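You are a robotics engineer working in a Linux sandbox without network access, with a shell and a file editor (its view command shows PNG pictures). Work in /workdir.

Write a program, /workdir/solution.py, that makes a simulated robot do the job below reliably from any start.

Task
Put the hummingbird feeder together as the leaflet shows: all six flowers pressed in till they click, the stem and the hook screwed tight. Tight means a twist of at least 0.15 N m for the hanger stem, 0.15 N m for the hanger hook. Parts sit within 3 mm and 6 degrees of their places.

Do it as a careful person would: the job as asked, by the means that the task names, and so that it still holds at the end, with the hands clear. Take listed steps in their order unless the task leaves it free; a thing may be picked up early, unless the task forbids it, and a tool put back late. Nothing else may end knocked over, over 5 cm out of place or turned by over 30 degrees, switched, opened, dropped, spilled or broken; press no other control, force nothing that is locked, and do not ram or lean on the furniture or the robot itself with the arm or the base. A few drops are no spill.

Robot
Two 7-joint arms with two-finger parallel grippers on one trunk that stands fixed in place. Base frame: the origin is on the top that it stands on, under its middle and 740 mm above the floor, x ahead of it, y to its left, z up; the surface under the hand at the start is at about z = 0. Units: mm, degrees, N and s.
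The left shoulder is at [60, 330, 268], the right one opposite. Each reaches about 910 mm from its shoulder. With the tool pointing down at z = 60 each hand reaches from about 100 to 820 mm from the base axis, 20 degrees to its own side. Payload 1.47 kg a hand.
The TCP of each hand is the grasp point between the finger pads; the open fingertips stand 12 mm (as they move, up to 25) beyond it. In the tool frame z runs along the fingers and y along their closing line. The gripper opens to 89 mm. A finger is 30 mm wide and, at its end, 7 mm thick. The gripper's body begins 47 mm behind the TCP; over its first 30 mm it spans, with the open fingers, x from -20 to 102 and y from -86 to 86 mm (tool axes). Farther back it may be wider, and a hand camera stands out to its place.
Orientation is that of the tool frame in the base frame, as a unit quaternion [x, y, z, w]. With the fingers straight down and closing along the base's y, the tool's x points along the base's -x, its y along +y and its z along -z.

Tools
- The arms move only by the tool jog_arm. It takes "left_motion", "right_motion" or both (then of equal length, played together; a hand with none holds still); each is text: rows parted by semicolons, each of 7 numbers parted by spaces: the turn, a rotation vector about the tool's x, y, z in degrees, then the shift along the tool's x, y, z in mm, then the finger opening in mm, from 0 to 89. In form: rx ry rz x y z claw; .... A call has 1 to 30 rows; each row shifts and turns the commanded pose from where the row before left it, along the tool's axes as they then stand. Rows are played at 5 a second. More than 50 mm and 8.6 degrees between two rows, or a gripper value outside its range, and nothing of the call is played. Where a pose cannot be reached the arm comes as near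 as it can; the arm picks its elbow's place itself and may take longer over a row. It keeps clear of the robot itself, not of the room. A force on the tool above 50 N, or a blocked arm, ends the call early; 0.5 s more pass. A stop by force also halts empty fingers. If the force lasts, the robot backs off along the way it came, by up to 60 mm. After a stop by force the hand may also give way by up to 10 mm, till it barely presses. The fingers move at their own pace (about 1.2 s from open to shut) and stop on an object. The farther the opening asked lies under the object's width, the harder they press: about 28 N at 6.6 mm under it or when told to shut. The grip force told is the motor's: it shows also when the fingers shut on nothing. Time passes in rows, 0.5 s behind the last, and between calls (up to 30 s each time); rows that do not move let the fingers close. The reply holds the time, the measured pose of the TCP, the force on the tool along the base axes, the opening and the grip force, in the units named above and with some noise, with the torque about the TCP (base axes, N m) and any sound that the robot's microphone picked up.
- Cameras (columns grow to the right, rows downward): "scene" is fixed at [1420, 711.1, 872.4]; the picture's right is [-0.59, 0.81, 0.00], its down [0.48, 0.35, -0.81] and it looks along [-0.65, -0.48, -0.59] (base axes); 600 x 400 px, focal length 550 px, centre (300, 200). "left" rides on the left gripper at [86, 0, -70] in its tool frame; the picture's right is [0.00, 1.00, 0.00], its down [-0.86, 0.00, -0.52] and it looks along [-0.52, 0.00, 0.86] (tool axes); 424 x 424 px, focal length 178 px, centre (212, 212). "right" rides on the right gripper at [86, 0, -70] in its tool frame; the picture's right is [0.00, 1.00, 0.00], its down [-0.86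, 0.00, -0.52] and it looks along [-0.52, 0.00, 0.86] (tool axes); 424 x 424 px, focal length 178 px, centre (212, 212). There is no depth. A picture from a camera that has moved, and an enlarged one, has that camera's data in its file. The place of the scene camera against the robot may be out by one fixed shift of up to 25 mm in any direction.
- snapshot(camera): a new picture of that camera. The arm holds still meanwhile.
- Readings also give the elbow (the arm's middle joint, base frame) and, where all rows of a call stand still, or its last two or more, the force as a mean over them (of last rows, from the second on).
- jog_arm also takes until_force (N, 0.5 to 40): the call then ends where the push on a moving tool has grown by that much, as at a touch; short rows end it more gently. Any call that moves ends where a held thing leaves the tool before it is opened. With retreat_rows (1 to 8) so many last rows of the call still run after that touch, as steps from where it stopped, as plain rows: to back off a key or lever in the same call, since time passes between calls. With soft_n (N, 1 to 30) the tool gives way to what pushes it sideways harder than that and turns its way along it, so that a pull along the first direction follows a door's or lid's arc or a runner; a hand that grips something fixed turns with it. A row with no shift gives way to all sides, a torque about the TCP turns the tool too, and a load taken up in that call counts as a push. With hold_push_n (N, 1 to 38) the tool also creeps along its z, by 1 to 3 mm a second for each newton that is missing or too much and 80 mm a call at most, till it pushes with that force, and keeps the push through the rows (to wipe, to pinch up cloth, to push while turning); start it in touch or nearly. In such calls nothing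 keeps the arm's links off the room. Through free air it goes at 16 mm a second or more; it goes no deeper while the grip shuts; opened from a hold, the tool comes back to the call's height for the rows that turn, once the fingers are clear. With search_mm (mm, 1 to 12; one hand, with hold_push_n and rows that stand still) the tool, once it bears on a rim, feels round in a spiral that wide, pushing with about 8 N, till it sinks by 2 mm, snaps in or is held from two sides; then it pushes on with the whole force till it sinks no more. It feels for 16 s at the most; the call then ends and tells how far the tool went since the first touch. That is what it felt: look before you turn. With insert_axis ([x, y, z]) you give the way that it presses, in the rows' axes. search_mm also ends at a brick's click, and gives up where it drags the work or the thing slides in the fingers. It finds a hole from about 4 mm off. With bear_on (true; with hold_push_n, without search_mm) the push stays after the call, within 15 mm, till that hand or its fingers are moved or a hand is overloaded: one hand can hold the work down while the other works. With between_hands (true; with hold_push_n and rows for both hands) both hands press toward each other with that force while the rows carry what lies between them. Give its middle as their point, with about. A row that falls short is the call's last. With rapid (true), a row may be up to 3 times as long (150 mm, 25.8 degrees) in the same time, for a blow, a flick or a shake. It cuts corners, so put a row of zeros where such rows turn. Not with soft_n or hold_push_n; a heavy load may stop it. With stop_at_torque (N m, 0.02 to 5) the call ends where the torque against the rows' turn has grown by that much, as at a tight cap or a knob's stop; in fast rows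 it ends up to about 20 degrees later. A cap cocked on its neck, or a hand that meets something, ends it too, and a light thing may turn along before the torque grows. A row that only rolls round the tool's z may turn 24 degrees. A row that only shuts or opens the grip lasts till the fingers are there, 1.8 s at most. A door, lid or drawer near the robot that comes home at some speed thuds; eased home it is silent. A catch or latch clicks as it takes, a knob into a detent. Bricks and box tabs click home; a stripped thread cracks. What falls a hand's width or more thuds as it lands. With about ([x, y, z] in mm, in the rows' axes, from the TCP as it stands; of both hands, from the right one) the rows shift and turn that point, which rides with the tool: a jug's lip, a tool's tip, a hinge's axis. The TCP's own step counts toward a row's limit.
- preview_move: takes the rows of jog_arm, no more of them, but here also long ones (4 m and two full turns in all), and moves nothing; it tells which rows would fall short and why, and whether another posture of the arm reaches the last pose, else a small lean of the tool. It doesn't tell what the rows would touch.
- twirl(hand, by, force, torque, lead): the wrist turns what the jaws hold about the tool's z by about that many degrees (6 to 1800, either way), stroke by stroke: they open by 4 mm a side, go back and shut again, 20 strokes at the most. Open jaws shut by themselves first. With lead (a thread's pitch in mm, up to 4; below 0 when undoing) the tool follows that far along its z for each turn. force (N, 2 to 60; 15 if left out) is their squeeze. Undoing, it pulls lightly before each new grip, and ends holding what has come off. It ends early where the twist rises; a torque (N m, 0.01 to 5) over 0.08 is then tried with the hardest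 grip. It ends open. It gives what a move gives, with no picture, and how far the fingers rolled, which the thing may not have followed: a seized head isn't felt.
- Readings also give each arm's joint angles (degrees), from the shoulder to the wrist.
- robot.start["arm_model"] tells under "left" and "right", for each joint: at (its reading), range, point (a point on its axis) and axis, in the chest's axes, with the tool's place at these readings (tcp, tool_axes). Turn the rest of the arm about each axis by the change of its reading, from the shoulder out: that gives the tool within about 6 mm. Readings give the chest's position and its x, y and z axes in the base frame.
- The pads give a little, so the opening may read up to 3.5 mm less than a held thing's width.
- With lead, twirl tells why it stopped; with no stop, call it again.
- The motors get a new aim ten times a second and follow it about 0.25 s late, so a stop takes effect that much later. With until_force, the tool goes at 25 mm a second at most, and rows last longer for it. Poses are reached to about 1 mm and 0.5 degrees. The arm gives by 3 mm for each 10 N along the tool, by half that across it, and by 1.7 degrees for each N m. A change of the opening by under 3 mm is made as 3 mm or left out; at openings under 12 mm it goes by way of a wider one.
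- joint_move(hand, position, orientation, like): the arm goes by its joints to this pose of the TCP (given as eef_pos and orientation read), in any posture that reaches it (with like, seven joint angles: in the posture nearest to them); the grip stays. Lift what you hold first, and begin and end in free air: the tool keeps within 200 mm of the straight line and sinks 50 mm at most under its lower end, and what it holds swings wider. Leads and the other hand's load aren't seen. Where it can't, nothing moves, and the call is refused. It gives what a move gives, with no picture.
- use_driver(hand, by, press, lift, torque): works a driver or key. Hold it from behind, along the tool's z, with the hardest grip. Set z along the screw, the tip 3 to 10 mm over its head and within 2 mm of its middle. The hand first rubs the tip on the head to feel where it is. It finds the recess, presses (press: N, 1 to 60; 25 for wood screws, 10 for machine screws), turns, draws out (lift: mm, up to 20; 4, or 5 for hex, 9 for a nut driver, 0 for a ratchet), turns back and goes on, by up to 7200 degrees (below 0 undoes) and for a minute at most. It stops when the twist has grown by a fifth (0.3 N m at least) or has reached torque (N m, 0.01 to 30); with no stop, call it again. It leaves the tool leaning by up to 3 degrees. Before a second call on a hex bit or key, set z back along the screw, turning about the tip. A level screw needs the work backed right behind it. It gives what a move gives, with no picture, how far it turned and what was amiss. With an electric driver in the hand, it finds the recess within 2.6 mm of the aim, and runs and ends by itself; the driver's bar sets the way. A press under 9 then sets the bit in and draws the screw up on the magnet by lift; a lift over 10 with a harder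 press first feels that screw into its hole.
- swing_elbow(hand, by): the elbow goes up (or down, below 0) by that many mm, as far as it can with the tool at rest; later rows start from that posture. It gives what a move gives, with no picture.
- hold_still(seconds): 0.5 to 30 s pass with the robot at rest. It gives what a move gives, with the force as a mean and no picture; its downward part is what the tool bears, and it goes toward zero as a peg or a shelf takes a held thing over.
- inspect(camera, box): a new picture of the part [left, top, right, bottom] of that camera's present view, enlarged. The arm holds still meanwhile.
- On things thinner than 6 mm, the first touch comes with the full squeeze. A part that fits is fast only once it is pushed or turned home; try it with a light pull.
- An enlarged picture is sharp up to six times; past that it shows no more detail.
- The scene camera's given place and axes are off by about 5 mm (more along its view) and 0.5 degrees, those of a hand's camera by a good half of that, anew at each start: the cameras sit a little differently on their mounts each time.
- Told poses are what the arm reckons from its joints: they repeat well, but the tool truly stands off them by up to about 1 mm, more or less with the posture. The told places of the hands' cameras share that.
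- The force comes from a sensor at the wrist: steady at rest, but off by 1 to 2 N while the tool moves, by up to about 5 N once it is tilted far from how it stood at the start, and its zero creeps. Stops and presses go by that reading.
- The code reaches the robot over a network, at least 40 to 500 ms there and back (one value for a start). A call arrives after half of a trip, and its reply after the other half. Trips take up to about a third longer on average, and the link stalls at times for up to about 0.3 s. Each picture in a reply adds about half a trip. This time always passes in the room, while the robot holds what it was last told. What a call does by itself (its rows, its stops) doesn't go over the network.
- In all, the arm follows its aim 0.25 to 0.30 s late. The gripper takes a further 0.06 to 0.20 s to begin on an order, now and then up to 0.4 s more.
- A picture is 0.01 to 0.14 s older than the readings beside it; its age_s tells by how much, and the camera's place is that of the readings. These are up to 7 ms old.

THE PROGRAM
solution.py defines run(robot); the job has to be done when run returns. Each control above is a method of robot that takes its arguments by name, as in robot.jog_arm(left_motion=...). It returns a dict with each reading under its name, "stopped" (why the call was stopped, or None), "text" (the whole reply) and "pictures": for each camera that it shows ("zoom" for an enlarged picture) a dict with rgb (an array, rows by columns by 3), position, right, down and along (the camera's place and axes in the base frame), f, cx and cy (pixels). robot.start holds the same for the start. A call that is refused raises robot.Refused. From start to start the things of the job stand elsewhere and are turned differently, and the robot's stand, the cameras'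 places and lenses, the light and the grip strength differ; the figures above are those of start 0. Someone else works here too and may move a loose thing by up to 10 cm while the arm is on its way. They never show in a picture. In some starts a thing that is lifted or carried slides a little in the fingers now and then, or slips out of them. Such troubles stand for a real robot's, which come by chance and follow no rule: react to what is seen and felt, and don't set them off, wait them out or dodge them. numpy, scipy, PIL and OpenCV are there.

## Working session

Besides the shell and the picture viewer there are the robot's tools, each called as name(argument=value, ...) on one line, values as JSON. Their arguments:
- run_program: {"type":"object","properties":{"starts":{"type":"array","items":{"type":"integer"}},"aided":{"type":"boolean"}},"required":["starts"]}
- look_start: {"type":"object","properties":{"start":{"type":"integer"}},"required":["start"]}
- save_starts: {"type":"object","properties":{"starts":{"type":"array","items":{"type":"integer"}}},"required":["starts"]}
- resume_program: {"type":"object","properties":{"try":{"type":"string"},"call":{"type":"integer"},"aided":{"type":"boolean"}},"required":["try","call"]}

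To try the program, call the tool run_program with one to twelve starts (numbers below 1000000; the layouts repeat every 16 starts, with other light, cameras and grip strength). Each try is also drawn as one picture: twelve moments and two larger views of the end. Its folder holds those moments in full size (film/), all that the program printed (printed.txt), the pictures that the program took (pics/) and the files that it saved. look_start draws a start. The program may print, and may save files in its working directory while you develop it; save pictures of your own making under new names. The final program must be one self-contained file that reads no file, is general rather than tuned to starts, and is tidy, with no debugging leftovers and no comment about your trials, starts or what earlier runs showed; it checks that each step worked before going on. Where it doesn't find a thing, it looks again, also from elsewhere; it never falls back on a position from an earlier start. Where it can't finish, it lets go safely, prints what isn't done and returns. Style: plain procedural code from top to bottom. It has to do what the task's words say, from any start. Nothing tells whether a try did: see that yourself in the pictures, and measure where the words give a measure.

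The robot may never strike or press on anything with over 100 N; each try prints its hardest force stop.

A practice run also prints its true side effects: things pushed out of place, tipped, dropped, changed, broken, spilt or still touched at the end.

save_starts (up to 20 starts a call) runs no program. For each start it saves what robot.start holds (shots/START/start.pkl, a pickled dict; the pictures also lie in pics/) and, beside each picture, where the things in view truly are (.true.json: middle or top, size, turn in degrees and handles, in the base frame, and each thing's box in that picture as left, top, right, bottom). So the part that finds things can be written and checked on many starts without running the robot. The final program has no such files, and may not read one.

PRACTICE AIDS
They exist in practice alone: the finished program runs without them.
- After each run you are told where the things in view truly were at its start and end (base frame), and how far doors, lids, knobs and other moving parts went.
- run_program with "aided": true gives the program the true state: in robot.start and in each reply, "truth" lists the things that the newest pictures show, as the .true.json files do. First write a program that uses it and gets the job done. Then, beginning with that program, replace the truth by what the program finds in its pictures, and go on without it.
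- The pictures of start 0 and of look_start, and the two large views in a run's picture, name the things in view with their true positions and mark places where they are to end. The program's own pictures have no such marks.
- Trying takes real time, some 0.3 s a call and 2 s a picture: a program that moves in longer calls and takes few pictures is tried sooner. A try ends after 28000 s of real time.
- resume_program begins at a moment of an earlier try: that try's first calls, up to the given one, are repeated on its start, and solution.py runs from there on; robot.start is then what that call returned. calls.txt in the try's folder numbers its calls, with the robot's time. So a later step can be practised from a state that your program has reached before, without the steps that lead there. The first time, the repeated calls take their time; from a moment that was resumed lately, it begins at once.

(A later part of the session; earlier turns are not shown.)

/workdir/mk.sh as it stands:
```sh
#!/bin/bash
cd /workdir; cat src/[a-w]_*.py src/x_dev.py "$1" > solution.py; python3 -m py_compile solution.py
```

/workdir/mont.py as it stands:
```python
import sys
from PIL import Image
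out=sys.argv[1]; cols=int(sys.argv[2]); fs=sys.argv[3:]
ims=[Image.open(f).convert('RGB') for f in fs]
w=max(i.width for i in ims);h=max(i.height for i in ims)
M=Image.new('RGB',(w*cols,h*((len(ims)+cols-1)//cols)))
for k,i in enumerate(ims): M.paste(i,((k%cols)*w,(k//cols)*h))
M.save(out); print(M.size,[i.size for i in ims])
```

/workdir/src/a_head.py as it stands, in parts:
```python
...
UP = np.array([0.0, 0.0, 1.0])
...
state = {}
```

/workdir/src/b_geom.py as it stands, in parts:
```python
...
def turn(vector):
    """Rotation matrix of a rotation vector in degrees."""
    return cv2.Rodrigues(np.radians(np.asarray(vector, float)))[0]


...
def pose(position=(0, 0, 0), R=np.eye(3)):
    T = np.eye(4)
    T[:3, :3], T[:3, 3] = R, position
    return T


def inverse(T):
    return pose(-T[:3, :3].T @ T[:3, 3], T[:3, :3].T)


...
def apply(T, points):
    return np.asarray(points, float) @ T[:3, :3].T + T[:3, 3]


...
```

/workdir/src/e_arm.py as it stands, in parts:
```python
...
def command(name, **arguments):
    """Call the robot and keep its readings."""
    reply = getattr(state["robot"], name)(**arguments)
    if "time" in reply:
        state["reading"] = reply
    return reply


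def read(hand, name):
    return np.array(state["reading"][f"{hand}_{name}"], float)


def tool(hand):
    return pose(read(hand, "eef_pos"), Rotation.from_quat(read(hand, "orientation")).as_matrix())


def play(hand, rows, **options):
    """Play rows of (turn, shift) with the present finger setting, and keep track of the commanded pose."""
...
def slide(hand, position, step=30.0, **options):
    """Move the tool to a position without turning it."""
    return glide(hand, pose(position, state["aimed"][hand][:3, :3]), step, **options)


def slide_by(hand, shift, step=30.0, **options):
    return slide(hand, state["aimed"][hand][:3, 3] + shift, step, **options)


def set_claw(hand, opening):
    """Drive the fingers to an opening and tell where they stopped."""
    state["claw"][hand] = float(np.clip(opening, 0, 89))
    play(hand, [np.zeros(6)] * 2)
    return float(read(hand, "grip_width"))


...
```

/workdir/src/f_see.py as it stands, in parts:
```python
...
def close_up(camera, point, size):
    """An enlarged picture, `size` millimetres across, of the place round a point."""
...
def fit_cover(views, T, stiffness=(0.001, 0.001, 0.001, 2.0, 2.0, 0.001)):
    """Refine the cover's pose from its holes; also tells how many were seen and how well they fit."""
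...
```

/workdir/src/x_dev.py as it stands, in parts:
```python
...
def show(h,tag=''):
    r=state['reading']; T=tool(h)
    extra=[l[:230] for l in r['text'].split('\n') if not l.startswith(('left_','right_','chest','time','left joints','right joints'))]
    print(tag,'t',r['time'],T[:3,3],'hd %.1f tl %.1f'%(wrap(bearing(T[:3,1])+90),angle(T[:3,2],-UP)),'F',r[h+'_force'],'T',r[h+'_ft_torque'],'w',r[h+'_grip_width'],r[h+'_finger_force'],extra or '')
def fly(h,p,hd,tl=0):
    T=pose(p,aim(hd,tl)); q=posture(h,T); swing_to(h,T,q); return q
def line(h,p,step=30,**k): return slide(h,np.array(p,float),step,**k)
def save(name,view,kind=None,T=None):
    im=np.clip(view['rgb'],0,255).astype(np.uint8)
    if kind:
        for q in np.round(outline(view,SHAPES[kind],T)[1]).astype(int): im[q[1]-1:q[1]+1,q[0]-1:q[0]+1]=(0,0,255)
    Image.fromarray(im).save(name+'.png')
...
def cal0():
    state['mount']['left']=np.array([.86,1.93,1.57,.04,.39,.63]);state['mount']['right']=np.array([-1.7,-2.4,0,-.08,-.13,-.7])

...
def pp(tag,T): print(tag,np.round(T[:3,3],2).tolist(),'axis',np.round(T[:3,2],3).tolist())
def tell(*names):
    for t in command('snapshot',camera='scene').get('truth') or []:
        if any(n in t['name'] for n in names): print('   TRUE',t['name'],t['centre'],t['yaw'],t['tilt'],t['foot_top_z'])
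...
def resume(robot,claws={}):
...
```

```bash
cd /workdir; cat src/e_arm.py src/f_see.py src/x_dev.py; cat e.py
```

```text
# ---------------------------------------------------------------- the arms

def chain(hand, joints):
    """Axes and points of an arm's joints, and the pose of its tool."""
    arm = state["arms"][hand]
    R, offset = np.eye(3), state["chest"]
    axes, points = [], []
    for axis, point, change in zip(arm["axis"], arm["point"], joints - arm["at"]):
        axes.append(R @ axis)
        points.append(R @ point + offset)
        R = R @ turn(axis * change)
        offset = points[-1] - R @ point
    return np.array(axes), np.array(points), pose(R @ arm["tcp"] + offset, R @ arm["tool_axes"].T)


def shoulder(hand):
    return state["arms"][hand]["point"][0] + state["chest"]


def converge(hand, T, joints):
    """Joint angles near the given ones that reach T with the elbow up; None if there are none."""
    low, high = state["arms"][hand]["range"].T
    freedom = np.array([1, 1, 0.15, 1, 1, 1, 2.0])
    for _ in range(25):
        axes, points, now = chain(hand, joints)
        error = np.concatenate([(T[:3, 3] - now[:3, 3]) / 5, np.degrees(cv2.Rodrigues(T[:3, :3] @ now[:3, :3].T)[0][:, 0])])
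        if np.abs(error).max() < 0.1:
            return joints
        J = np.vstack([np.radians(np.cross(axes, now[:3, 3] - points).T) / 5, axes.T]) * freedom
        step = freedom * (J.T @ np.linalg.solve(J @ J.T + 0.002 * np.eye(6), error))
        joints = joints + step * min(1, 30 / np.abs(step).max())
        joints = np.clip(joints, low + [8, 8, 8, 25, 8, 8, 12], high - [8, 8, 8, 12, 8, 8, 12])
    return None


def posture(hand, T):
    """The most comfortable joint angles for a tool pose; None if it is out of reach."""
    wrist = T[:3, 3] - 247 * T[:3, 2] - shoulder(hand)
    if np.linalg.norm(wrist) > 725:
        return None
    side = 1 if hand == "left" else -1
    lean = T[:3, 2] @ np.cross(UP, unit(wrist * [1, 1, 0]))
    roll = wrap(bearing(T[:3, 1]) + 90 - bearing(wrist))
    for twist in (0, 70, -70) if abs(lean) > 0.3 else (0,):
        seed = np.array([-side * bearing(wrist), 20, 0, 110, twist, 45, side * roll])
        joints = converge(hand, T, seed)
        if joints is not None and abs(joints[2]) < 45 and abs(joints[4]) < 125:
            return joints
    return None


def command(name, **arguments):
    """Call the robot and keep its readings."""
    reply = getattr(state["robot"], name)(**arguments)
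    if "time" in reply:
        state["reading"] = reply
    return reply


def read(hand, name):
    return np.array(state["reading"][f"{hand}_{name}"], float)


def tool(hand):
    return pose(read(hand, "eef_pos"), Rotation.from_quat(read(hand, "orientation")).as_matrix())


def play(hand, rows, **options):
    """Play rows of (turn, shift) with the present finger setting, and keep track of the commanded pose."""
    for first in range(0, len(rows), 30):
        batch = rows[first:first + 30]
        text = "; ".join(" ".join(f"{v:.3f}" for v in [*row, state["claw"][hand]]) for row in batch)
        reply = command("jog_arm", **{hand + "_motion": text}, **options)
        before = aimed = state["aimed"][hand]
        for row in batch:
            aimed = aimed @ pose(row[3:], turn(row[:3]))
        now, way = tool(hand), aimed[:3, 3] - before[:3, 3]
        if reply["stopped"] and np.linalg.norm(way) > 0.5:
            aimed = shifted(aimed, unit(way) * ((now[:3, 3] - aimed[:3, 3]) @ unit(way)))
        gap, twist = now[:3, 3] - aimed[:3, 3], turn_vector(now[:3, :3] @ aimed[:3, :3].T)
        share = 1.0 if np.linalg.norm(gap) > 1.5 or np.linalg.norm(twist) > 1.2 else 0.1
        state["aimed"][hand] = pose(aimed[:3, 3] + share * gap, turn(share * twist) @ aimed[:3, :3])
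        if reply["stopped"]:
            break
    return reply


def glide(hand, goal, step=30.0, **options):
    """Move the tool on a straight line to a pose."""
    start = state["aimed"][hand]
    shift = goal[:3, 3] - start[:3, 3]
    spin = turn_vector(start[:3, :3].T @ goal[:3, :3])
    count = int(max(np.linalg.norm(shift) / step, np.linalg.norm(spin) / 7)) + 1
    rows = [np.concatenate([spin, (start[:3, :3] @ turn(spin * k / count)).T @ shift]) / count for k in range(count)]
    return play(hand, rows + [np.zeros(6)], **options)


def slide(hand, position, step=30.0, **options):
    """Move the tool to a position without turning it."""
    return glide(hand, pose(position, state["aimed"][hand][:3, :3]), step, **options)


def slide_by(hand, shift, step=30.0, **options):
    return slide(hand, state["aimed"][hand][:3, 3] + shift, step, **options)


def set_claw(hand, opening):
    """Drive the fingers to an opening and tell where they stopped."""
    state["claw"][hand] = float(np.clip(opening, 0, 89))
    play(hand, [np.zeros(6)] * 2)
    return float(read(hand, "grip_width"))


def swing_to(hand, T, joints):
    reply = command("joint_move", hand=hand, position=T[:3, 3].tolist(),
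                    orientation=Rotation.from_matrix(T[:3, :3]).as_quat().tolist(), like=joints.tolist())
    state["aimed"][hand] = tool(hand) if reply["stopped"] else T
    return reply


def begin(robot):
    start = robot.start
    state.clear()
    state.update(robot=robot, reading=start, chest=np.array(start["chest position"], float), claw={}, arms={},
                 mount={}, aimed={}, scene=start["pictures"]["scene"])
    for hand in HANDS:
        state["arms"][hand] = {key: np.array(value, float) for key, value in start["arm_model"][hand].items()}
        state["claw"][hand] = 89.0
        state["aimed"][hand] = tool(hand)
        state["mount"][hand] = np.zeros(6)


# ---------------------------------------------------------------- pictures

def mounted(view):
    """Set the place of a hand's picture from the tool's pose and the camera's measured seat."""
    T, error = view["tool"], state["mount"][view["hand"]]
    view["origin"] = apply(T, MOUNT + error[:3])
    view["axes"] = view["told_axes"] @ turn(T[:3, :3] @ error[3:]).T
    return view


def as_view(camera, picture):
    axes = np.array([picture["right"], picture["down"], picture["along"]], float)
    view = {"rgb": cv2.GaussianBlur(picture["rgb"].astype(np.float32), (0, 0), 0.7), "f": picture["f"],
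            "centre": np.array([picture["cx"], picture["cy"]]) - 0.5}
    if camera == "scene":
        return dict(view, origin=np.array(picture["position"], float), axes=axes)
    return mounted(dict(view, hand=camera, tool=tool(camera), told_axes=axes))


def snapshot(camera):
    return as_view(camera, command("snapshot", camera=camera)["pictures"][camera])


def close_up(camera, point, size):
    """An enlarged picture, `size` millimetres across, of the place round a point."""
    if camera == "scene":
        view = as_view(camera, state["scene"])
    else:
        T = tool(camera)
        view = mounted({"hand": camera, "tool": T, "told_axes": CAMERA_AXES @ T[:3, :3].T,
                        "f": 178.1, "centre": np.array([212.0, 212.0])})
    half = np.clip(size / 2 * scale_at(view, point), 35, 211)
    middle = np.clip(project(view, point), half, 2 * view["centre"] - half)
    box = np.round(np.concatenate([middle - half, middle + half])).astype(int).tolist()
    return as_view(camera, command("inspect", camera=camera, box=box)["pictures"]["zoom"])


def colour_mask(view, kind):
    """Where a picture has the colour of a kind of part."""
    r, g, b = np.moveaxis(view["rgb"] + 2, 2, 0)
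    if kind == "moat":
        return (g > 1.2 * r) & (g > 1.05 * b) & (g > 14)
    if kind == "red":
        return (g < 0.42 * r) & (b < 0.45 * r) & (r > 45)
    golden = (b < 0.23 * np.maximum(r, g)) & (g > 0.42 * r) & (g < 1.25 * r) & (r > 25)
    if kind == "flower":
        return golden & (g > 0.58 * r)
    return golden | colour_mask(view, "red") if kind == "post" else golden


def prepared(view, kind, point):
    """A picture with the masks that the fit of a part near a point needs."""
    size = int(1.0 * scale_at(view, point)) | 1
    disc = cv2.getStructuringElement(cv2.MORPH_ELLIPSE, (size, size))
    mask = ndimage.binary_fill_holes(cv2.morphologyEx(colour_mask(view, kind).astype(np.uint8), cv2.MORPH_CLOSE, disc))
    dark = (view["rgb"].max(2) < 60) & (np.ptp(view["rgb"], axis=2) < 14) & ~mask
    return dict(view, mask=mask.astype(np.float32), hidden=dark.astype(np.float32))


def refine(views, kind, T, reaches=(6, 4, 3, 2, 1.5, 1, 1, 1, 1, 1), stiffness=(0.1, 0.01)):
    """Move a part's pose until its outline lies on the edges in the pictures."""
    pieces = SHAPES[kind]
    middle = np.vstack(pieces).mean(0)
    for reach in reaches:
        pivot = apply(T, middle)
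        rows, misses = [], []
        for view in views:
            points, planes = edge_planes(view, pieces, T, reach)
            points = apply(T, points)
            rows.append(np.hstack([planes, np.radians(np.cross(points - pivot, planes))]))
            misses.append(((points - view["origin"]) * planes).sum(1))
        J, miss = np.vstack(rows), np.concatenate(misses)
        weight = 1 / (1 + (miss / max(0.2, reach / 2 - 0.3)) ** 2)
        step = -np.linalg.solve(J.T @ (J * weight[:, None]) + np.diag(np.repeat(stiffness, 3)), J.T @ (weight * miss))
        T = pose(pivot + step[:3], turn(step[3:])) @ shifted(T, -pivot)
    return T


def cover_holes(view):
    """Pixels of the middles of the holes through the cover."""
    r, g, b = np.moveaxis(view["rgb"], 2, 0)
    red = ((r - np.maximum(g, b) > 0.3 * r + 4) & (g - b < 0.35 * (r - b))).astype(np.uint8)
    count, labels, stats, middles = cv2.connectedComponentsWithStats(1 - red, connectivity=4)
    found = []
    for k in range(1, count):
        left, top, width, height, area = stats[k]
        if area < 12 or max(width, height) > 70 or not within(view, np.array([[left, top], [left + width, top + height]]), 2).all():
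            continue
        spread = np.sqrt(np.linalg.eigvalsh(np.cov(np.nonzero(labels == k))))
        if area > 0.9 * 4 * np.pi * spread.prod():
            found.append([*middles[k], 4 * spread[1]])
    return np.array(found).reshape(-1, 3)


def fit_cover(views, T, stiffness=(0.001, 0.001, 0.001, 2.0, 2.0, 0.001)):
    """Refine the cover's pose from its holes; also tells how many were seen and how well they fit."""
    blobs = [cover_holes(view) for view in views]
    for reach in (12, 6, 3, 1.5, 1, 1):
        rows, misses = [np.zeros((0, 6))], [np.zeros(0)]
        for view, seen in zip(views, blobs):
            for point in apply(T, HOLES) if len(seen) else []:
                scale = scale_at(view, point)
                gaps = np.linalg.norm(seen[:, :2] - project(view, point), axis=1) / scale
                k = gaps.argmin()
                if gaps[k] < reach and 7.5 < seen[k, 2] / scale < 14:
                    flat = (seen[k, :2] - view["centre"]) / view["f"]
                    planes = np.column_stack([np.eye(2), -flat]) @ view["axes"]
                    rows.append(np.hstack([planes, np.radians(np.cross(point - T[:3, 3], planes))]))
                    misses.append(planes @ (point - view["origin"]))
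        J, miss = np.vstack(rows), np.concatenate(misses)
        step = -np.linalg.solve(J.T @ J + np.diag(stiffness), J.T @ miss)
        T = pose(T[:3, 3] + step[:3], turn(step[3:]) @ T[:3, :3])
    return T, len(miss) // 2, np.abs(miss).max(initial=0)

import pickle
from PIL import Image
np.set_printoptions(precision=1,suppress=True,linewidth=200)
def show(h,tag=''):
    r=state['reading']; T=tool(h)
    extra=[l[:230] for l in r['text'].split('\n') if not l.startswith(('left_','right_','chest','time','left joints','right joints'))]
    print(tag,'t',r['time'],T[:3,3],'hd %.1f tl %.1f'%(wrap(bearing(T[:3,1])+90),angle(T[:3,2],-UP)),'F',r[h+'_force'],'T',r[h+'_ft_torque'],'w',r[h+'_grip_width'],r[h+'_finger_force'],extra or '')
def fly(h,p,hd,tl=0):
    T=pose(p,aim(hd,tl)); q=posture(h,T); swing_to(h,T,q); return q
def line(h,p,step=30,**k): return slide(h,np.array(p,float),step,**k)
def save(name,view,kind=None,T=None):
    im=np.clip(view['rgb'],0,255).astype(np.uint8)
    if kind:
        for q in np.round(outline(view,SHAPES[kind],T)[1]).astype(int): im[q[1]-1:q[1]+1,q[0]-1:q[0]+1]=(0,0,255)
    Image.fromarray(im).save(name+'.png')
def holes(view,z):
    r=view['rgb'][...,0]; bg=cv2.medianBlur(np.clip(r,0,255).astype(np.uint8),91).astype(np.float32)
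    n,lab,st,ce=cv2.connectedComponentsWithStats((r<.72*bg).astype(np.uint8))
    return [at_height(view,ce[i],z) for i in range(1,n) if 150<st[i,4]<2500 and st[i,4]>0.68*st[i,2]*st[i,3]]
def cal0():
    state['mount']['left']=np.array([.86,1.93,1.57,.04,.39,.63]);state['mount']['right']=np.array([-1.7,-2.4,0,-.08,-.13,-.7])

def look(h,kind,T,size,name=None,**k):
    mid=apply(T,np.vstack(SHAPES[kind]).mean(0)); v=prepared(close_up(h,mid,size),kind,mid); T=refine([v],kind,T,**k)
    if name: save(name,v,kind,T)
    return v,T
def pp(tag,T): print(tag,np.round(T[:3,3],2).tolist(),'axis',np.round(T[:3,2],3).tolist())
def tell(*names):
    for t in command('snapshot',camera='scene').get('truth') or []:
        if any(n in t['name'] for n in names): print('   TRUE',t['name'],t['centre'],t['yaw'],t['tilt'],t['foot_top_z'])
def findpost(h):
    v=snapshot(h); n,lab,st,ce=cv2.connectedComponentsWithStats(colour_mask(v,'red').astype(np.uint8))
    c=[at_height(v,ce[i],20) for i in range(1,n) if st[i,4]>20]; c=min(c,key=lambda p:np.linalg.norm(p[:2]-[540,-10]))
    return look(h,'post',pose([c[0],c[1],0]),90,'post',stiffness=(.1,10))[1]
def resume(robot,claws={}):
    st=robot.start
    if 'arm_model' not in st or 'scene' not in st['pictures']:
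        import types
        d=pickle.load(open('/workdir/shots/0/start.pkl','rb'))
        r=robot.hold_still(seconds=.5)
        robot.start=dict(r,arm_model=d['arm_model'],pictures=d['pictures'])
    begin(robot); state['claw'].update(claws)
def run(robot):
    resume(robot,dict(left=38,right=0)); cal0(); h='right'
    slide_by(h,UP*100); fly('left',[400,560,280],30)
    fly(h,[450,220,200],60); set_claw(h,60); line(h,[450,220,160])
    v,S=look(h,'stem',pose([450,220,10]),150,'a',stiffness=(.1,1)); pp('S',S)
    set_claw(h,36); slide(h,S[:3,3]+UP*(57+25),8); v,S=look(h,'stem',S,130,'b',stiffness=(.1,1)); pp('S',S)
    set_claw(h,0); show(h); H=inverse(tool(h))@S; pp('H0',H)
    slide_by(h,UP*15,3); show(h); slide_by(h,UP*85); v,S=look(h,'stem',tool(h)@H,130,'c'); H=inverse(tool(h))@S; pp('H',H)
    save('peg',close_up(h,np.array([450,220,10.]),80))
    fly(h,[555,-6,170],55)
    C=pose([555.3,-6.3,26.6],turn(UP*46.5)); v=close_up(h,np.array([554,0,40.]),170); C,n,e=fit_cover([v],C); pp('C',C); print(n,e); save('d',v)
    top=C[:3,3]+UP*33
    slide(h,top+UP*3-tool(h)[:3,:3]@H[:3,3]); save('sc0',close_up('scene',top,100))
    slide_by(h,-UP*10,1,until_force=3); show(h,'depth %.1f'%(top[2]-apply(tool(h),H[:3,3])[2])); save('sc1',close_up('scene',top,100))
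    tell('stem','cover','dish')
    play(h,[np.zeros(6)]*3,hold_push_n=6); show(h,'depth %.1f'%(top[2]-apply(tool(h),H[:3,3])[2]))
    for k in range(3):
        play(h,[np.array([0,0,15,0,0,0])]*3,hold_push_n=6); show(h,'depth %.1f'%(top[2]-apply(tool(h),H[:3,3])[2]))
    tell('stem','cover','dish')
    command('twirl',hand=h,by=1800,force=15,torque=.22,lead=1.0); show(h,'depth %.1f'%(top[2]-apply(tool(h),H[:3,3])[2])); print(state['reading']['text'][-500:])
    tell('stem','cover','dish'); save('sc2',close_up('scene',top,100))
```

```bash
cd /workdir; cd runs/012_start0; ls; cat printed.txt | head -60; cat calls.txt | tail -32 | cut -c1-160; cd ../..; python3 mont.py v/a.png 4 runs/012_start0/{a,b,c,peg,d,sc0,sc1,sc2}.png
```

```text
a.png
b.png
c.png
calls.txt
d.png
film
film.png
peg.png
pics
printed.txt
sc0.png
sc1.png
sc2.png
solution.py
S [447.96, 215.57, 5.97] axis [0.015, 0.028, 0.999]
S [447.19, 214.0, 8.02] axis [0.029, 0.067, 0.997]
 t 145.7 [448.8 215.1  88.4] hd 60.1 tl 0.2 F [0.3, 0.0, 0.1] T [0.02, 0.03, -0.01] w 19.8 27.8 
H0 [-1.98, -0.79, 80.37] axis [0.076, -0.009, -0.997]
 t 147.8 [448.5 214.7 103.2] hd 60.1 tl 0.1 F [0.3, 0.3, -1.5] T [-0.06, 0.03, -0.01] w 19.8 28.1 
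H [-1.33, -0.98, 79.72] axis [0.071, 0.01, -0.997]
C [556.09, -5.89, 26.38] axis [0.0, -0.001, 1.0]
3 0.04636856096630227
depth 1.5 t 155.8 [557.9  -4.6 137.6] hd 55.1 tl 0.2 F [0.4, 0.4, 0.6] T [-0.01, 0.03, 0.0] w 19.8 27.6 ["stopped in row 9 (right hand): the force on the tool changed by as much as was asked; the commanded pose now lies on the row's line, as far along as the tool got"]
   TRUE feeder dish [555.0, -6.0, 30.0] 171.0 0 [0.0, 60.0]
   TRUE feeder cover [556.0, -6.0, 41.0] 106.0 0 [27.0, 54.0]
   TRUE hanger stem [560.0, -1.0, 115.0] 85.0 1 [59.0, 170.0]
depth 1.6 t 157.8 [558.   -4.4 137.5] hd 55.2 tl 0.3 F [0.0, 0.2, 4.3] T [0.0, 0.05, 0.0] w 19.8 27.6 
depth 1.6 t 159.0 [559.4  -5.5 137.5] hd 9.9 tl 0.3 F [0.3, -0.8, 5.2] T [-0.06, 0.03, 0.0] w 19.4 27.9 
depth 1.6 t 160.3 [559.3  -5.8 137.5] hd -34.9 tl 0.4 F [0.4, -1.3, 5.4] T [-0.14, 0.04, -0.01] w 19.4 27.7 
depth 1.6 t 161.6 [558.9  -5.1 137.5] hd -80.0 tl 0.1 F [-1.3, -1.2, 6.2] T [-0.03, 0.08, -0.01] w 19.4 28.1 
   TRUE feeder dish [555.0, -6.0, 30.0] 171.0 0 [0.0, 60.0]
   TRUE feeder cover [556.0, -6.0, 41.0] 106.0 0 [27.0, 54.0]
   TRUE hanger stem [560.0, -11.0, 115.0] -49.0 1 [59.0, 171.0]
depth 4.6 t 180.2 [559.7  -5.3 134.5] hd 39.9 tl 0.2 F [0.1, 0.0, -0.1] T [0.02, 0.01, 0.0] w 0.0 22.9 ['fingers rolled: 60.0', 'strokes: 1', 'stopped: the grip shut on nothing']
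4.9]
right_eef_pos: [559.7, -5.3, 134.5]
right_orientation: [0.94, 0.341, -0.002, 0.0]
right_force: [0.1, 0.0, -0.1]
right_mean force: [-0.02, -0.2, -0.03]
right_ft_torque: [0.02, 0.01, 0.0]
right_grip_width: 0.0
right_finger_force: 22.9
right_joint angles: [32.5, 29.3, 0.6, 92.7, -0.2, 58.1, -6.8]
right_elbow: [219.1, -227.9, 497.9]
chest position: [-0.1, 0.2, 268.1]
chest axes: [[1.0, 0.0, 0.0], [0.0, 1.0, 0.0], [0.0, 0.0, 1.0]]
fingers rolled: 60.0
strokes: 1
stopped: the grip shut on nothing
   TRUE feeder dish [554.0, -7.0, 30.0] 171.0 0 [0.0, 60.0]
   TRUE feeder cover [554.0, -8.0, 41.0] 106.0 0 [27.0, 54.0]
   TRUE hanger stem [501.0, -80.0, 49.0] -22.0 95 [29.0, 69.0]
97 129.1 s jog_arm
98 130.3 s jog_arm
99 130.5 s snapshot
100 132.3 s jog_arm
101 134.1 s joint_move
102 135.5 s joint_move
103 137.6 s jog_arm
104 138.9 s jog_arm
105 139.0 s inspect
106 140.8 s jog_arm
107 143.6 s jog_arm
108 143.8 s inspect
109 145.7 s jog_arm
110 147.8 s jog_arm
111 149.3 s jog_arm
112 149.4 s inspect
113 149.8 s inspect
114 151.6 s joint_move
115 151.7 s inspect
116 153.0 s jog_arm
117 153.2 s inspect
118 155.8 s jog_arm
119 156.0 s inspect
120 156.4 s snapshot
121 157.8 s jog_arm
122 159.0 s jog_arm
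123 160.3 s jog_arm
124 161.6 s jog_arm
125 161.7 s snapshot
126 180.2 s twirl
127 180.4 s snapshot
128 180.6 s inspect
(2400, 848) [(424, 424), (424, 424), (424, 424), (424, 424), (424, 424), (600, 400), (600, 400), (600, 400)]
```

View /workdir/v/a.png

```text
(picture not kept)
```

```bash
cd /workdir
cat > e.py <<'EOF'
def run(robot):
    resume(robot,dict(left=38,right=0)); cal0(); h='right'
    slide_by(h,UP*100); fly('left',[400,560,280],30)
    fly(h,[450,220,200],60); set_claw(h,36); line(h,[450,220,160])
    S=pose([450,220,10])
    slide(h,S[:3,3]+UP*(57+25),8)
    set_claw(h,0); show(h); H=inverse(tool(h))@S; H[1,3]=0; pp('H0',H)
    slide_by(h,UP*15,3); show(h); slide_by(h,UP*85); tell('stem')
    save('c',close_up(h,apply(tool(h)@H,UP*40),130),'stem',tool(h)@H)
    fly(h,[555,-6,170],55)
    C=pose([555.3,-6.3,26.6],turn(UP*46.5)); v=close_up(h,np.array([554,0,40.]),170); C,n,e=fit_cover([v],C); pp('C',C); print(n,e); save('d',v)
    top=C[:3,3]+UP*33
    slide(h,top+UP*3-tool(h)[:3,:3]@H[:3,3]); save('sc0',close_up('scene',top,100))
    D=lambda: 'depth %.1f'%(top[2]-apply(tool(h),H[:3,3])[2])
    slide_by(h,-UP*10,1,until_force=3); show(h,D()); save('sc1',close_up('scene',top,100))
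    tell('stem','cover','dish')
    play(h,[np.zeros(6)]*3,hold_push_n=6); show(h,D())
    for k in range(4):
        play(h,[np.array([0,0,15,0,0,0])]*3,hold_push_n=6); show(h,D())
    tell('stem','cover','dish')
    save('sc2',close_up('scene',top,100))
    slide_by(h,UP*2,.5); show(h,D());  tell('stem','cover','dish')
    slide_by(h,-UP*2,.5); show(h,D());  tell('stem','cover','dish')
EOF
./mk.sh e.py
```

```text
(no output)
```

resume_program(try="011_start0", call=99, aided=true)

```text
start 0: the program ran to its end; ended at 165 s after 29 calls; force stops 0; side effects: hf stem is still touched; picture: runs/013_start0/film.png
truly, at the start (base frame, mm): feeder dish middle [552.0, -6.0, 30.0], turned 171.0 degrees; feeder cover middle [634.0, -293.0, 24.0], turned 106.0 degrees; ant moat middle [480.0, 296.0, 25.0], turned 151.0 degrees; feeder flower middle [600.0, 166.0, 22.0], turned 27.0 degrees; feeder flower middle [569.0, 440.0, 22.0], turned 136.0 degrees; feeder flower middle [364.0, 298.0, 22.0], turned 148.0 degrees; feeder flower middle [365.0, 194.0, 19.0], turned 84.0 degrees; feeder flower middle [446.0, 147.0, 9.0], turned -106.0 degrees; feeder flower middle [664.0, 431.0, 22.0], turned 134.0 degrees; hanger stem middle [450.0, 220.0, 65.0], turned 90.0 degrees; hanger hook middle [690.0, 279.0, 12.0], turned -108.0 degrees; feeder leaflet middle [202.0, 8.0, 133.0], turned 81.0 degrees; white peg board middle [520.0, 305.0, 12.0], turned 90.0 degrees
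truly, at the end (base frame, mm): feeder dish middle [556.0, -5.0, 30.0], turned 170.0 degrees; feeder cover middle [557.0, -5.0, 41.0], turned 105.0 degrees; ant moat middle [480.0, 296.0, 25.0], turned 151.0 degrees; feeder flower middle [600.0, 166.0, 22.0], turned 27.0 degrees; feeder flower middle [543.0, 47.0, 43.0], turned 96.0 degrees; feeder flower middle [364.0, 298.0, 22.0], turned 148.0 degrees; feeder flower middle [365.0, 194.0, 19.0], turned 84.0 degrees; feeder flower middle [595.0, 33.0, 43.0], turned -99.0 degrees; feeder flower middle [664.0, 431.0, 22.0], turned 134.0 degrees; hanger stem middle [556.0, -5.0, 113.0], turned -94.0 degrees; hanger hook middle [690.0, 279.0, 12.0], turned -108.0 degrees; white peg board middle [520.0, 305.0, 12.0], turned 90.0 degrees; feeder leaflet middle [202.0, 8.0, 133.0], turned 81.0 degrees; white cutting board middle [537.0, -344.0, 5.0], turned 95.0 degrees
 t 142.8 [449.9 220.2  92. ] hd 60.1 tl 0.2 F [0.0, -0.2, -0.1] T [0.02, 0.03, 0.0] w 19.8 27.5 
H0 [-0.35, 0.0, 82.0] axis [0.003, -0.001, -1.0]
 t 144.9 [450.4 220.  106.8] hd 60.1 tl 0.1 F [0.1, -0.2, -1.4] T [0.02, 0.01, -0.01] w 19.8 27.6 
   TRUE hanger stem [450.0, 220.0, 165.0] 90.0 0 [110.0, 220.0]
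C [555.62, -5.99, 27.28] axis [0.001, -0.001, 1.0]
3 0.08435220539036827
depth 2.2 t 153.2 [555.8  -5.8 140.1] hd 55.2 tl 0.2 F [-0.4, 0.4, 0.3] T [-0.04, -0.12, 0.0] w 19.8 28.0 ["stopped in row 9 (right hand): the force on the tool changed by as much as was asked; the commanded pose now lies on the row's line, as far along as the tool got"]
   TRUE feeder dish [555.0, -6.0, 30.0] 171.0 0 [0.0, 60.0]
   TRUE feeder cover [556.0, -6.0, 41.0] 106.0 0 [27.0, 55.0]
   TRUE hanger stem [556.0, -6.0, 114.0] 85.0 0 [58.0, 169.0]
depth 2.4 t 155.1 [555.9  -5.1 139.9] hd 55.2 tl 0.2 F [-2.5, -0.2, 4.7] T [-0.12, -0.08, -0.03] w 19.8 27.6 
depth 2.6 t 156.3 [555.8  -5.  139.7] hd 10.2 tl 0.2 F [-0.7, 1.0, 4.5] T [-0.07, 0.02, 0.03] w 19.8 28.0 
depth 2.8 t 157.6 [555.8  -5.  139.5] hd -34.9 tl 0.4 F [-1.8, 0.4, 6.2] T [0.01, 0.09, 0.02] w 19.8 28.0 
depth 2.9 t 158.9 [555.9  -5.  139.4] hd -79.8 tl 0.2 F [-1.7, 0.6, 6.0] T [-0.05, 0.12, 0.01] w 19.8 28.1 
depth 3.0 t 160.2 [556.   -5.  139.3] hd -124.8 tl 0.3 F [-1.1, 1.0, 4.2] T [0.01, -0.03, 0.01] w 19.8 27.4 
   TRUE feeder dish [556.0, -5.0, 30.0] 170.0 0 [0.0, 60.0]
   TRUE feeder cover [556.0, -5.0, 41.0] 105.0 0 [27.0, 54.0]
   TRUE hanger stem [556.0, -5.0, 113.0] -94.0 0 [58.0, 168.0]
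depth 3.0 t 162.7 [556.   -5.1 139.3] hd -124.8 tl 0.4 F [0.0, 1.9, 3.1] T [-0.04, 0.09, -0.02] w 19.8 27.8 
   TRUE feeder dish [556.0, -5.0, 30.0] 170.0 0 [0.0, 60.0]
   TRUE feeder cover [556.0, -5.0, 41.0] 105.0 0 [27.0, 54.0]
   TRUE hanger stem [556.0, -5.0, 113.0] -94.0 0 [58.0, 168.0]
depth 3.0 t 164.8 [556.1  -5.1 139.3] hd -124.8 tl 0.4 F [-1.1, 1.3, 4.7] T [-0.04, 0.07, -0.02] w 19.8 28.2 
   TRUE feeder dish [556.0, -5.0, 30.0] 170.0 0 [0.0, 60.0]
   TRUE feeder cover [557.0, -5.0, 41.0] 105.0 0 [27.0, 54.0]
   TRUE hanger stem [556.0, -5.0, 113.0] -94.0 0 [58.0, 168.0]
```

```bash
cd /workdir; tail -3 runs/013_start0/calls.txt
cat > e.py <<'EOF'
def run(robot):
    resume(robot,dict(left=38,right=0)); cal0(); h='right'
    top=np.array([556,-5,60.])
    for k in range(3):
        r=command('twirl',hand=h,by=1800,force=15,torque=.2,lead=1.0); show(h); print([k for k in r if k not in ('pictures','text','truth')])
        tell('stem','cover','dish'); save('sc%d'%k,close_up('scene',top,100))
        print(r['stopped'])
        if 'twist' in r['text'] or 'tight' in r['text']: break
EOF
./mk.sh e.py
```

```text
126 162.8 s snapshot
127 164.8 s jog_arm
128 164.9 s snapshot
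```

resume_program(try="013_start0", call=128, aided=true)

```text
start 0: the program ran to its end; ended at 382 s after 9 calls; force stops 0; side effects: none; picture: runs/014_start0/film.png
truly, at the start (base frame, mm): feeder dish middle [552.0, -6.0, 30.0], turned 171.0 degrees; feeder cover middle [634.0, -293.0, 24.0], turned 106.0 degrees; ant moat middle [480.0, 296.0, 25.0], turned 151.0 degrees; feeder flower middle [600.0, 166.0, 22.0], turned 27.0 degrees; feeder flower middle [569.0, 440.0, 22.0], turned 136.0 degrees; feeder flower middle [364.0, 298.0, 22.0], turned 148.0 degrees; feeder flower middle [365.0, 194.0, 19.0], turned 84.0 degrees; feeder flower middle [446.0, 147.0, 9.0], turned -106.0 degrees; feeder flower middle [664.0, 431.0, 22.0], turned 134.0 degrees; hanger stem middle [450.0, 220.0, 65.0], turned 90.0 degrees; hanger hook middle [690.0, 279.0, 12.0], turned -108.0 degrees; feeder leaflet middle [202.0, 8.0, 133.0], turned 81.0 degrees; white peg board middle [520.0, 305.0, 12.0], turned 90.0 degrees
truly, at the end (base frame, mm): feeder dish middle [551.0, -8.0, 30.0], turned -78.0 degrees; feeder cover middle [551.0, -8.0, 41.0], turned -148.0 degrees; ant moat middle [480.0, 296.0, 25.0], turned 151.0 degrees; feeder flower middle [600.0, 166.0, 22.0], turned 27.0 degrees; feeder flower middle [505.0, -36.0, 43.0], turned -157.0 degrees; feeder flower middle [364.0, 298.0, 22.0], turned 148.0 degrees; feeder flower middle [365.0, 194.0, 19.0], turned 84.0 degrees; feeder flower middle [503.0, 18.0, 43.0], turned 8.0 degrees; feeder flower middle [664.0, 431.0, 22.0], turned 134.0 degrees; hanger stem middle [551.0, -8.0, 109.0], turned -165.0 degrees; hanger hook middle [690.0, 279.0, 12.0], turned -108.0 degrees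; white peg board middle [520.0, 305.0, 12.0], turned 90.0 degrees; feeder leaflet middle [202.0, 8.0, 133.0], turned 81.0 degrees; white cutting board middle [537.0, -344.0, 5.0], turned 95.0 degrees
 t 233.9 [555.   -3.7 137.7] hd -155.3 tl 1.1 F [0.6, 0.2, 0.0] T [-0.03, 0.1, -0.01] w 29.6 0.1 ['fingers rolled: 1110.0', 'strokes: 7']
['stopped', 'time', 'left_eef_pos', 'left_orientation', 'left_force', 'left_mean force', 'left_ft_torque', 'left_grip_width', 'left_finger_force', 'left_joint angles', 'left_elbow', 'right_eef_pos', 'right_orientation', 'right_force', 'right_mean force', 'right_ft_torque', 'right_grip_width', 'right_finger_force', 'right_joint angles', 'right_elbow', 'chest position', 'chest axes', 'fingers rolled', 'strokes']
   TRUE feeder dish [555.0, -3.0, 30.0] 44.0 0 [0.0, 60.0]
   TRUE feeder cover [555.0, -3.0, 41.0] -23.0 0 [27.0, 54.0]
   TRUE hanger stem [555.0, -3.0, 110.0] -124.0 0 [55.0, 165.0]
None
 t 312.5 [553.7  -2.9 134.6] hd -45.4 tl 1.2 F [0.4, -0.2, 0.4] T [0.05, 0.04, 0.0] w 29.6 0.1 ['fingers rolled: 789.0', 'strokes: 9']
['stopped', 'time', 'left_eef_pos', 'left_orientation', 'left_force', 'left_mean force', 'left_ft_torque', 'left_grip_width', 'left_finger_force', 'left_joint angles', 'left_elbow', 'right_eef_pos', 'right_orientation', 'right_force', 'right_mean force', 'right_ft_torque', 'right_grip_width', 'right_finger_force', 'right_joint angles', 'right_elbow', 'chest position', 'chest axes', 'fingers rolled', 'strokes']
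   TRUE feeder dish [554.0, -3.0, 30.0] -131.0 0 [0.0, 60.0]
   TRUE feeder cover [554.0, -3.0, 41.0] 160.0 0 [27.0, 54.0]
   TRUE hanger stem [554.0, -3.0, 109.0] 139.0 0 [54.0, 165.0]
None
 t 381.7 [552.1  -5.5 131.5] hd -106.3 tl 0.8 F [0.2, 0.0, 0.5] T [0.01, 0.02, 0.0] w 29.6 0.1 ['fingers rolled: 601.0', 'strokes: 10']
['stopped', 'time', 'left_eef_pos', 'left_orientation', 'left_force', 'left_mean force', 'left_ft_torque', 'left_grip_width', 'left_finger_force', 'left_joint angles', 'left_elbow', 'right_eef_pos', 'right_orientation', 'right_force', 'right_mean force', 'right_ft_torque', 'right_grip_width', 'right_finger_force', 'right_joint angles', 'right_elbow', 'chest position', 'chest axes', 'fingers rolled', 'strokes']
   TRUE feeder dish [551.0, -8.0, 30.0] -78.0 0 [0.0, 60.0]
   TRUE feeder cover [551.0, -8.0, 41.0] -148.0 0 [27.0, 54.0]
   TRUE hanger stem [551.0, -8.0, 109.0] -165.0 0 [54.0, 165.0]
None
```

```bash
cd /workdir
cat > e.py <<'EOF'
def rel():
    t={x['name']:x for x in command('snapshot',camera='scene').get('truth') or []}
    print('    ',[(n[7:],t[n]['centre'][:2],t[n]['yaw']) for n in t if n[7:] in('dish','cover','stem')], t['hanger stem']['foot_top_z'])
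def roll(h,by,step=24,**k):
    n=int(np.ceil(abs(by)/step)); return play(h,[np.array([0,0,by/n,0,0,0])]*n+[np.zeros(6)]*2,**k)
def run(robot):
    resume(robot,dict(left=38,right=0)); cal0(); h='right'
    print(state['arms'][h]['range'][6], read(h,'joint angles'))
    for k in range(7):
        set_claw(h,30); roll(h,-150-read(h,'joint angles')[6]); set_claw(h,0); show(h,'grip')
        r=roll(h,300,step=12,hold_push_n=8,stop_at_torque=.15); show(h,'turn'); print(read(h,'joint angles')[6]); rel()
        if r['stopped']: break
    for k in range(6):
        r=roll(h,6,step=2,hold_push_n=8); show(h,'more'); rel()
    print(r['text'])
EOF
./mk.sh e.py
```

```text
(no output)
```

resume_program(try="013_start0", call=128, aided=true)

```text
start 0: the program ran to its end; ended at 271 s after 47 calls; force stops 0; side effects: hf stem is still touched; picture: runs/015_start0/film.png
truly, at the start (base frame, mm): feeder dish middle [552.0, -6.0, 30.0], turned 171.0 degrees; feeder cover middle [634.0, -293.0, 24.0], turned 106.0 degrees; ant moat middle [480.0, 296.0, 25.0], turned 151.0 degrees; feeder flower middle [600.0, 166.0, 22.0], turned 27.0 degrees; feeder flower middle [569.0, 440.0, 22.0], turned 136.0 degrees; feeder flower middle [364.0, 298.0, 22.0], turned 148.0 degrees; feeder flower middle [365.0, 194.0, 19.0], turned 84.0 degrees; feeder flower middle [446.0, 147.0, 9.0], turned -106.0 degrees; feeder flower middle [664.0, 431.0, 22.0], turned 134.0 degrees; hanger stem middle [450.0, 220.0, 65.0], turned 90.0 degrees; hanger hook middle [690.0, 279.0, 12.0], turned -108.0 degrees; feeder leaflet middle [202.0, 8.0, 133.0], turned 81.0 degrees; white peg board middle [520.0, 305.0, 12.0], turned 90.0 degrees
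truly, at the end (base frame, mm): feeder dish middle [557.0, -5.0, 30.0], turned 169.0 degrees; feeder cover middle [558.0, -5.0, 41.0], turned 104.0 degrees; ant moat middle [480.0, 296.0, 25.0], turned 151.0 degrees; feeder flower middle [600.0, 166.0, 22.0], turned 27.0 degrees; feeder flower middle [545.0, 47.0, 43.0], turned 95.0 degrees; feeder flower middle [364.0, 298.0, 22.0], turned 148.0 degrees; feeder flower middle [365.0, 194.0, 19.0], turned 84.0 degrees; feeder flower middle [597.0, 32.0, 43.0], turned -100.0 degrees; feeder flower middle [664.0, 431.0, 22.0], turned 134.0 degrees; hanger stem middle [557.0, -5.0, 110.0], turned 40.0 degrees; hanger hook middle [690.0, 279.0, 12.0], turned -108.0 degrees; white peg board middle [520.0, 305.0, 12.0], turned 90.0 degrees; feeder leaflet middle [202.0, 8.0, 133.0], turned 81.0 degrees; white cutting board middle [537.0, -344.0, 5.0], turned 95.0 degrees
ip t 253.4 [557.5  -4.9 119.6] hd 176.0 tl 0.6 F [0.4, -0.9, 7.9] T [-0.06, 0.07, -0.01] w 19.4 27.8 
turn t 259.5 [557.3  -4.7 119.1] hd -123.9 tl 0.3 F [0.8, -0.1, 7.7] T [-0.13, 0.23, 0.02] w 19.4 27.8 
150.4
     [('dish', [557.0, -5.0], 169.0), ('cover', [558.0, -5.0], 104.0), ('stem', [557.0, -5.0], 76.0)] [55.0, 166.0]
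more t 261.4 [557.3  -4.7 119. ] hd -130.1 tl 0.3 F [0.7, 0.3, 8.2] T [-0.16, 0.27, 0.02] w 19.4 27.7 
     [('dish', [557.0, -5.0], 169.0), ('cover', [558.0, -5.0], 104.0), ('stem', [557.0, -5.0], 70.0)] [55.0, 165.0]
more t 263.4 [557.3  -4.7 119. ] hd -135.9 tl 0.3 F [-0.3, -0.1, 9.6] T [-0.22, 0.24, 0.02] w 19.4 28.0 
     [('dish', [557.0, -5.0], 169.0), ('cover', [558.0, -5.0], 104.0), ('stem', [557.0, -5.0], 64.0)] [55.0, 165.0]
more t 265.3 [557.3  -4.7 119. ] hd -141.8 tl 0.4 F [-0.3, -0.4, 8.0] T [0.06, 0.04, -0.01] w 19.4 28.0 
     [('dish', [557.0, -5.0], 169.0), ('cover', [558.0, -5.0], 104.0), ('stem', [557.0, -5.0], 58.0)] [55.0, 165.0]
more t 267.2 [557.4  -4.7 119. ] hd -148.2 tl 0.3 F [-0.1, -0.3, 7.9] T [-0.02, 0.05, 0.01] w 19.4 28.1 
     [('dish', [557.0, -5.0], 169.0), ('cover', [558.0, -5.0], 104.0), ('stem', [557.0, -5.0], 51.0)] [55.0, 165.0]
more t 269.1 [557.4  -4.7 119. ] hd -154.0 tl 0.3 F [-0.9, -0.7, 8.3] T [0.07, 0.02, 0.01] w 19.4 28.3 
     [('dish', [557.0, -5.0], 169.0), ('cover', [558.0, -5.0], 104.0), ('stem', [557.0, -5.0], 46.0)] [55.0, 165.0]
more t 271.1 [557.4  -4.7 119. ] hd -160.0 tl 0.3 F [-0.2, 0.2, 6.6] T [0.03, -0.01, 0.01] w 19.4 28.3 
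     [('dish', [557.0, -5.0], 169.0), ('cover', [558.0, -5.0], 104.0), ('stem', [557.0, -5.0], 40.0)] [55.0, 165.0]
time: 271.1
left_eef_pos: [399.6, 560.2, 279.4]
left_orientation: [0.966, 0.257, -0.001, 0.0]
left_force: [-0.1, -0.4, 0.3]
left_mean force: [-0.02, -0.27, 0.26]
left_ft_torque: [0.04, -0.02, 0.01]
left_grip_width: 37.6
left_finger_force: 0.0
left_joint angles: [-32.8, -12.9, -1.2, 122.0, -0.3, 71.0, -4.1]
left_elbow: [47.0, 323.1, 564.8]
right_eef_pos: [557.4, -4.7, 119.0]
right_orientation: [-0.174, 0.985, 0.002, 0.002]
right_force: [-0.2, 0.2, 6.6]
right_mean force: [-0.36, 0.05, 7.01]
right_ft_torque: [0.03, -0.01, 0.01]
right_grip_width: 19.4
right_finger_force: 28.3
right_joint angles: [65.5, 36.8, -40.7, 93.7, 27.2, 59.4, 176.5]
right_elbow: [176.9, -155.0, 479.0]
right joints allow a turn about the tool's z of: [10.0, -360.0]
chest position: [-0.1, 0.2, 268.1]
chest axes: [[1.0, 0.0, 0.0001], [0.0, 1.0, 0.0], [-0.0001, 0.0, 1.0]]
```

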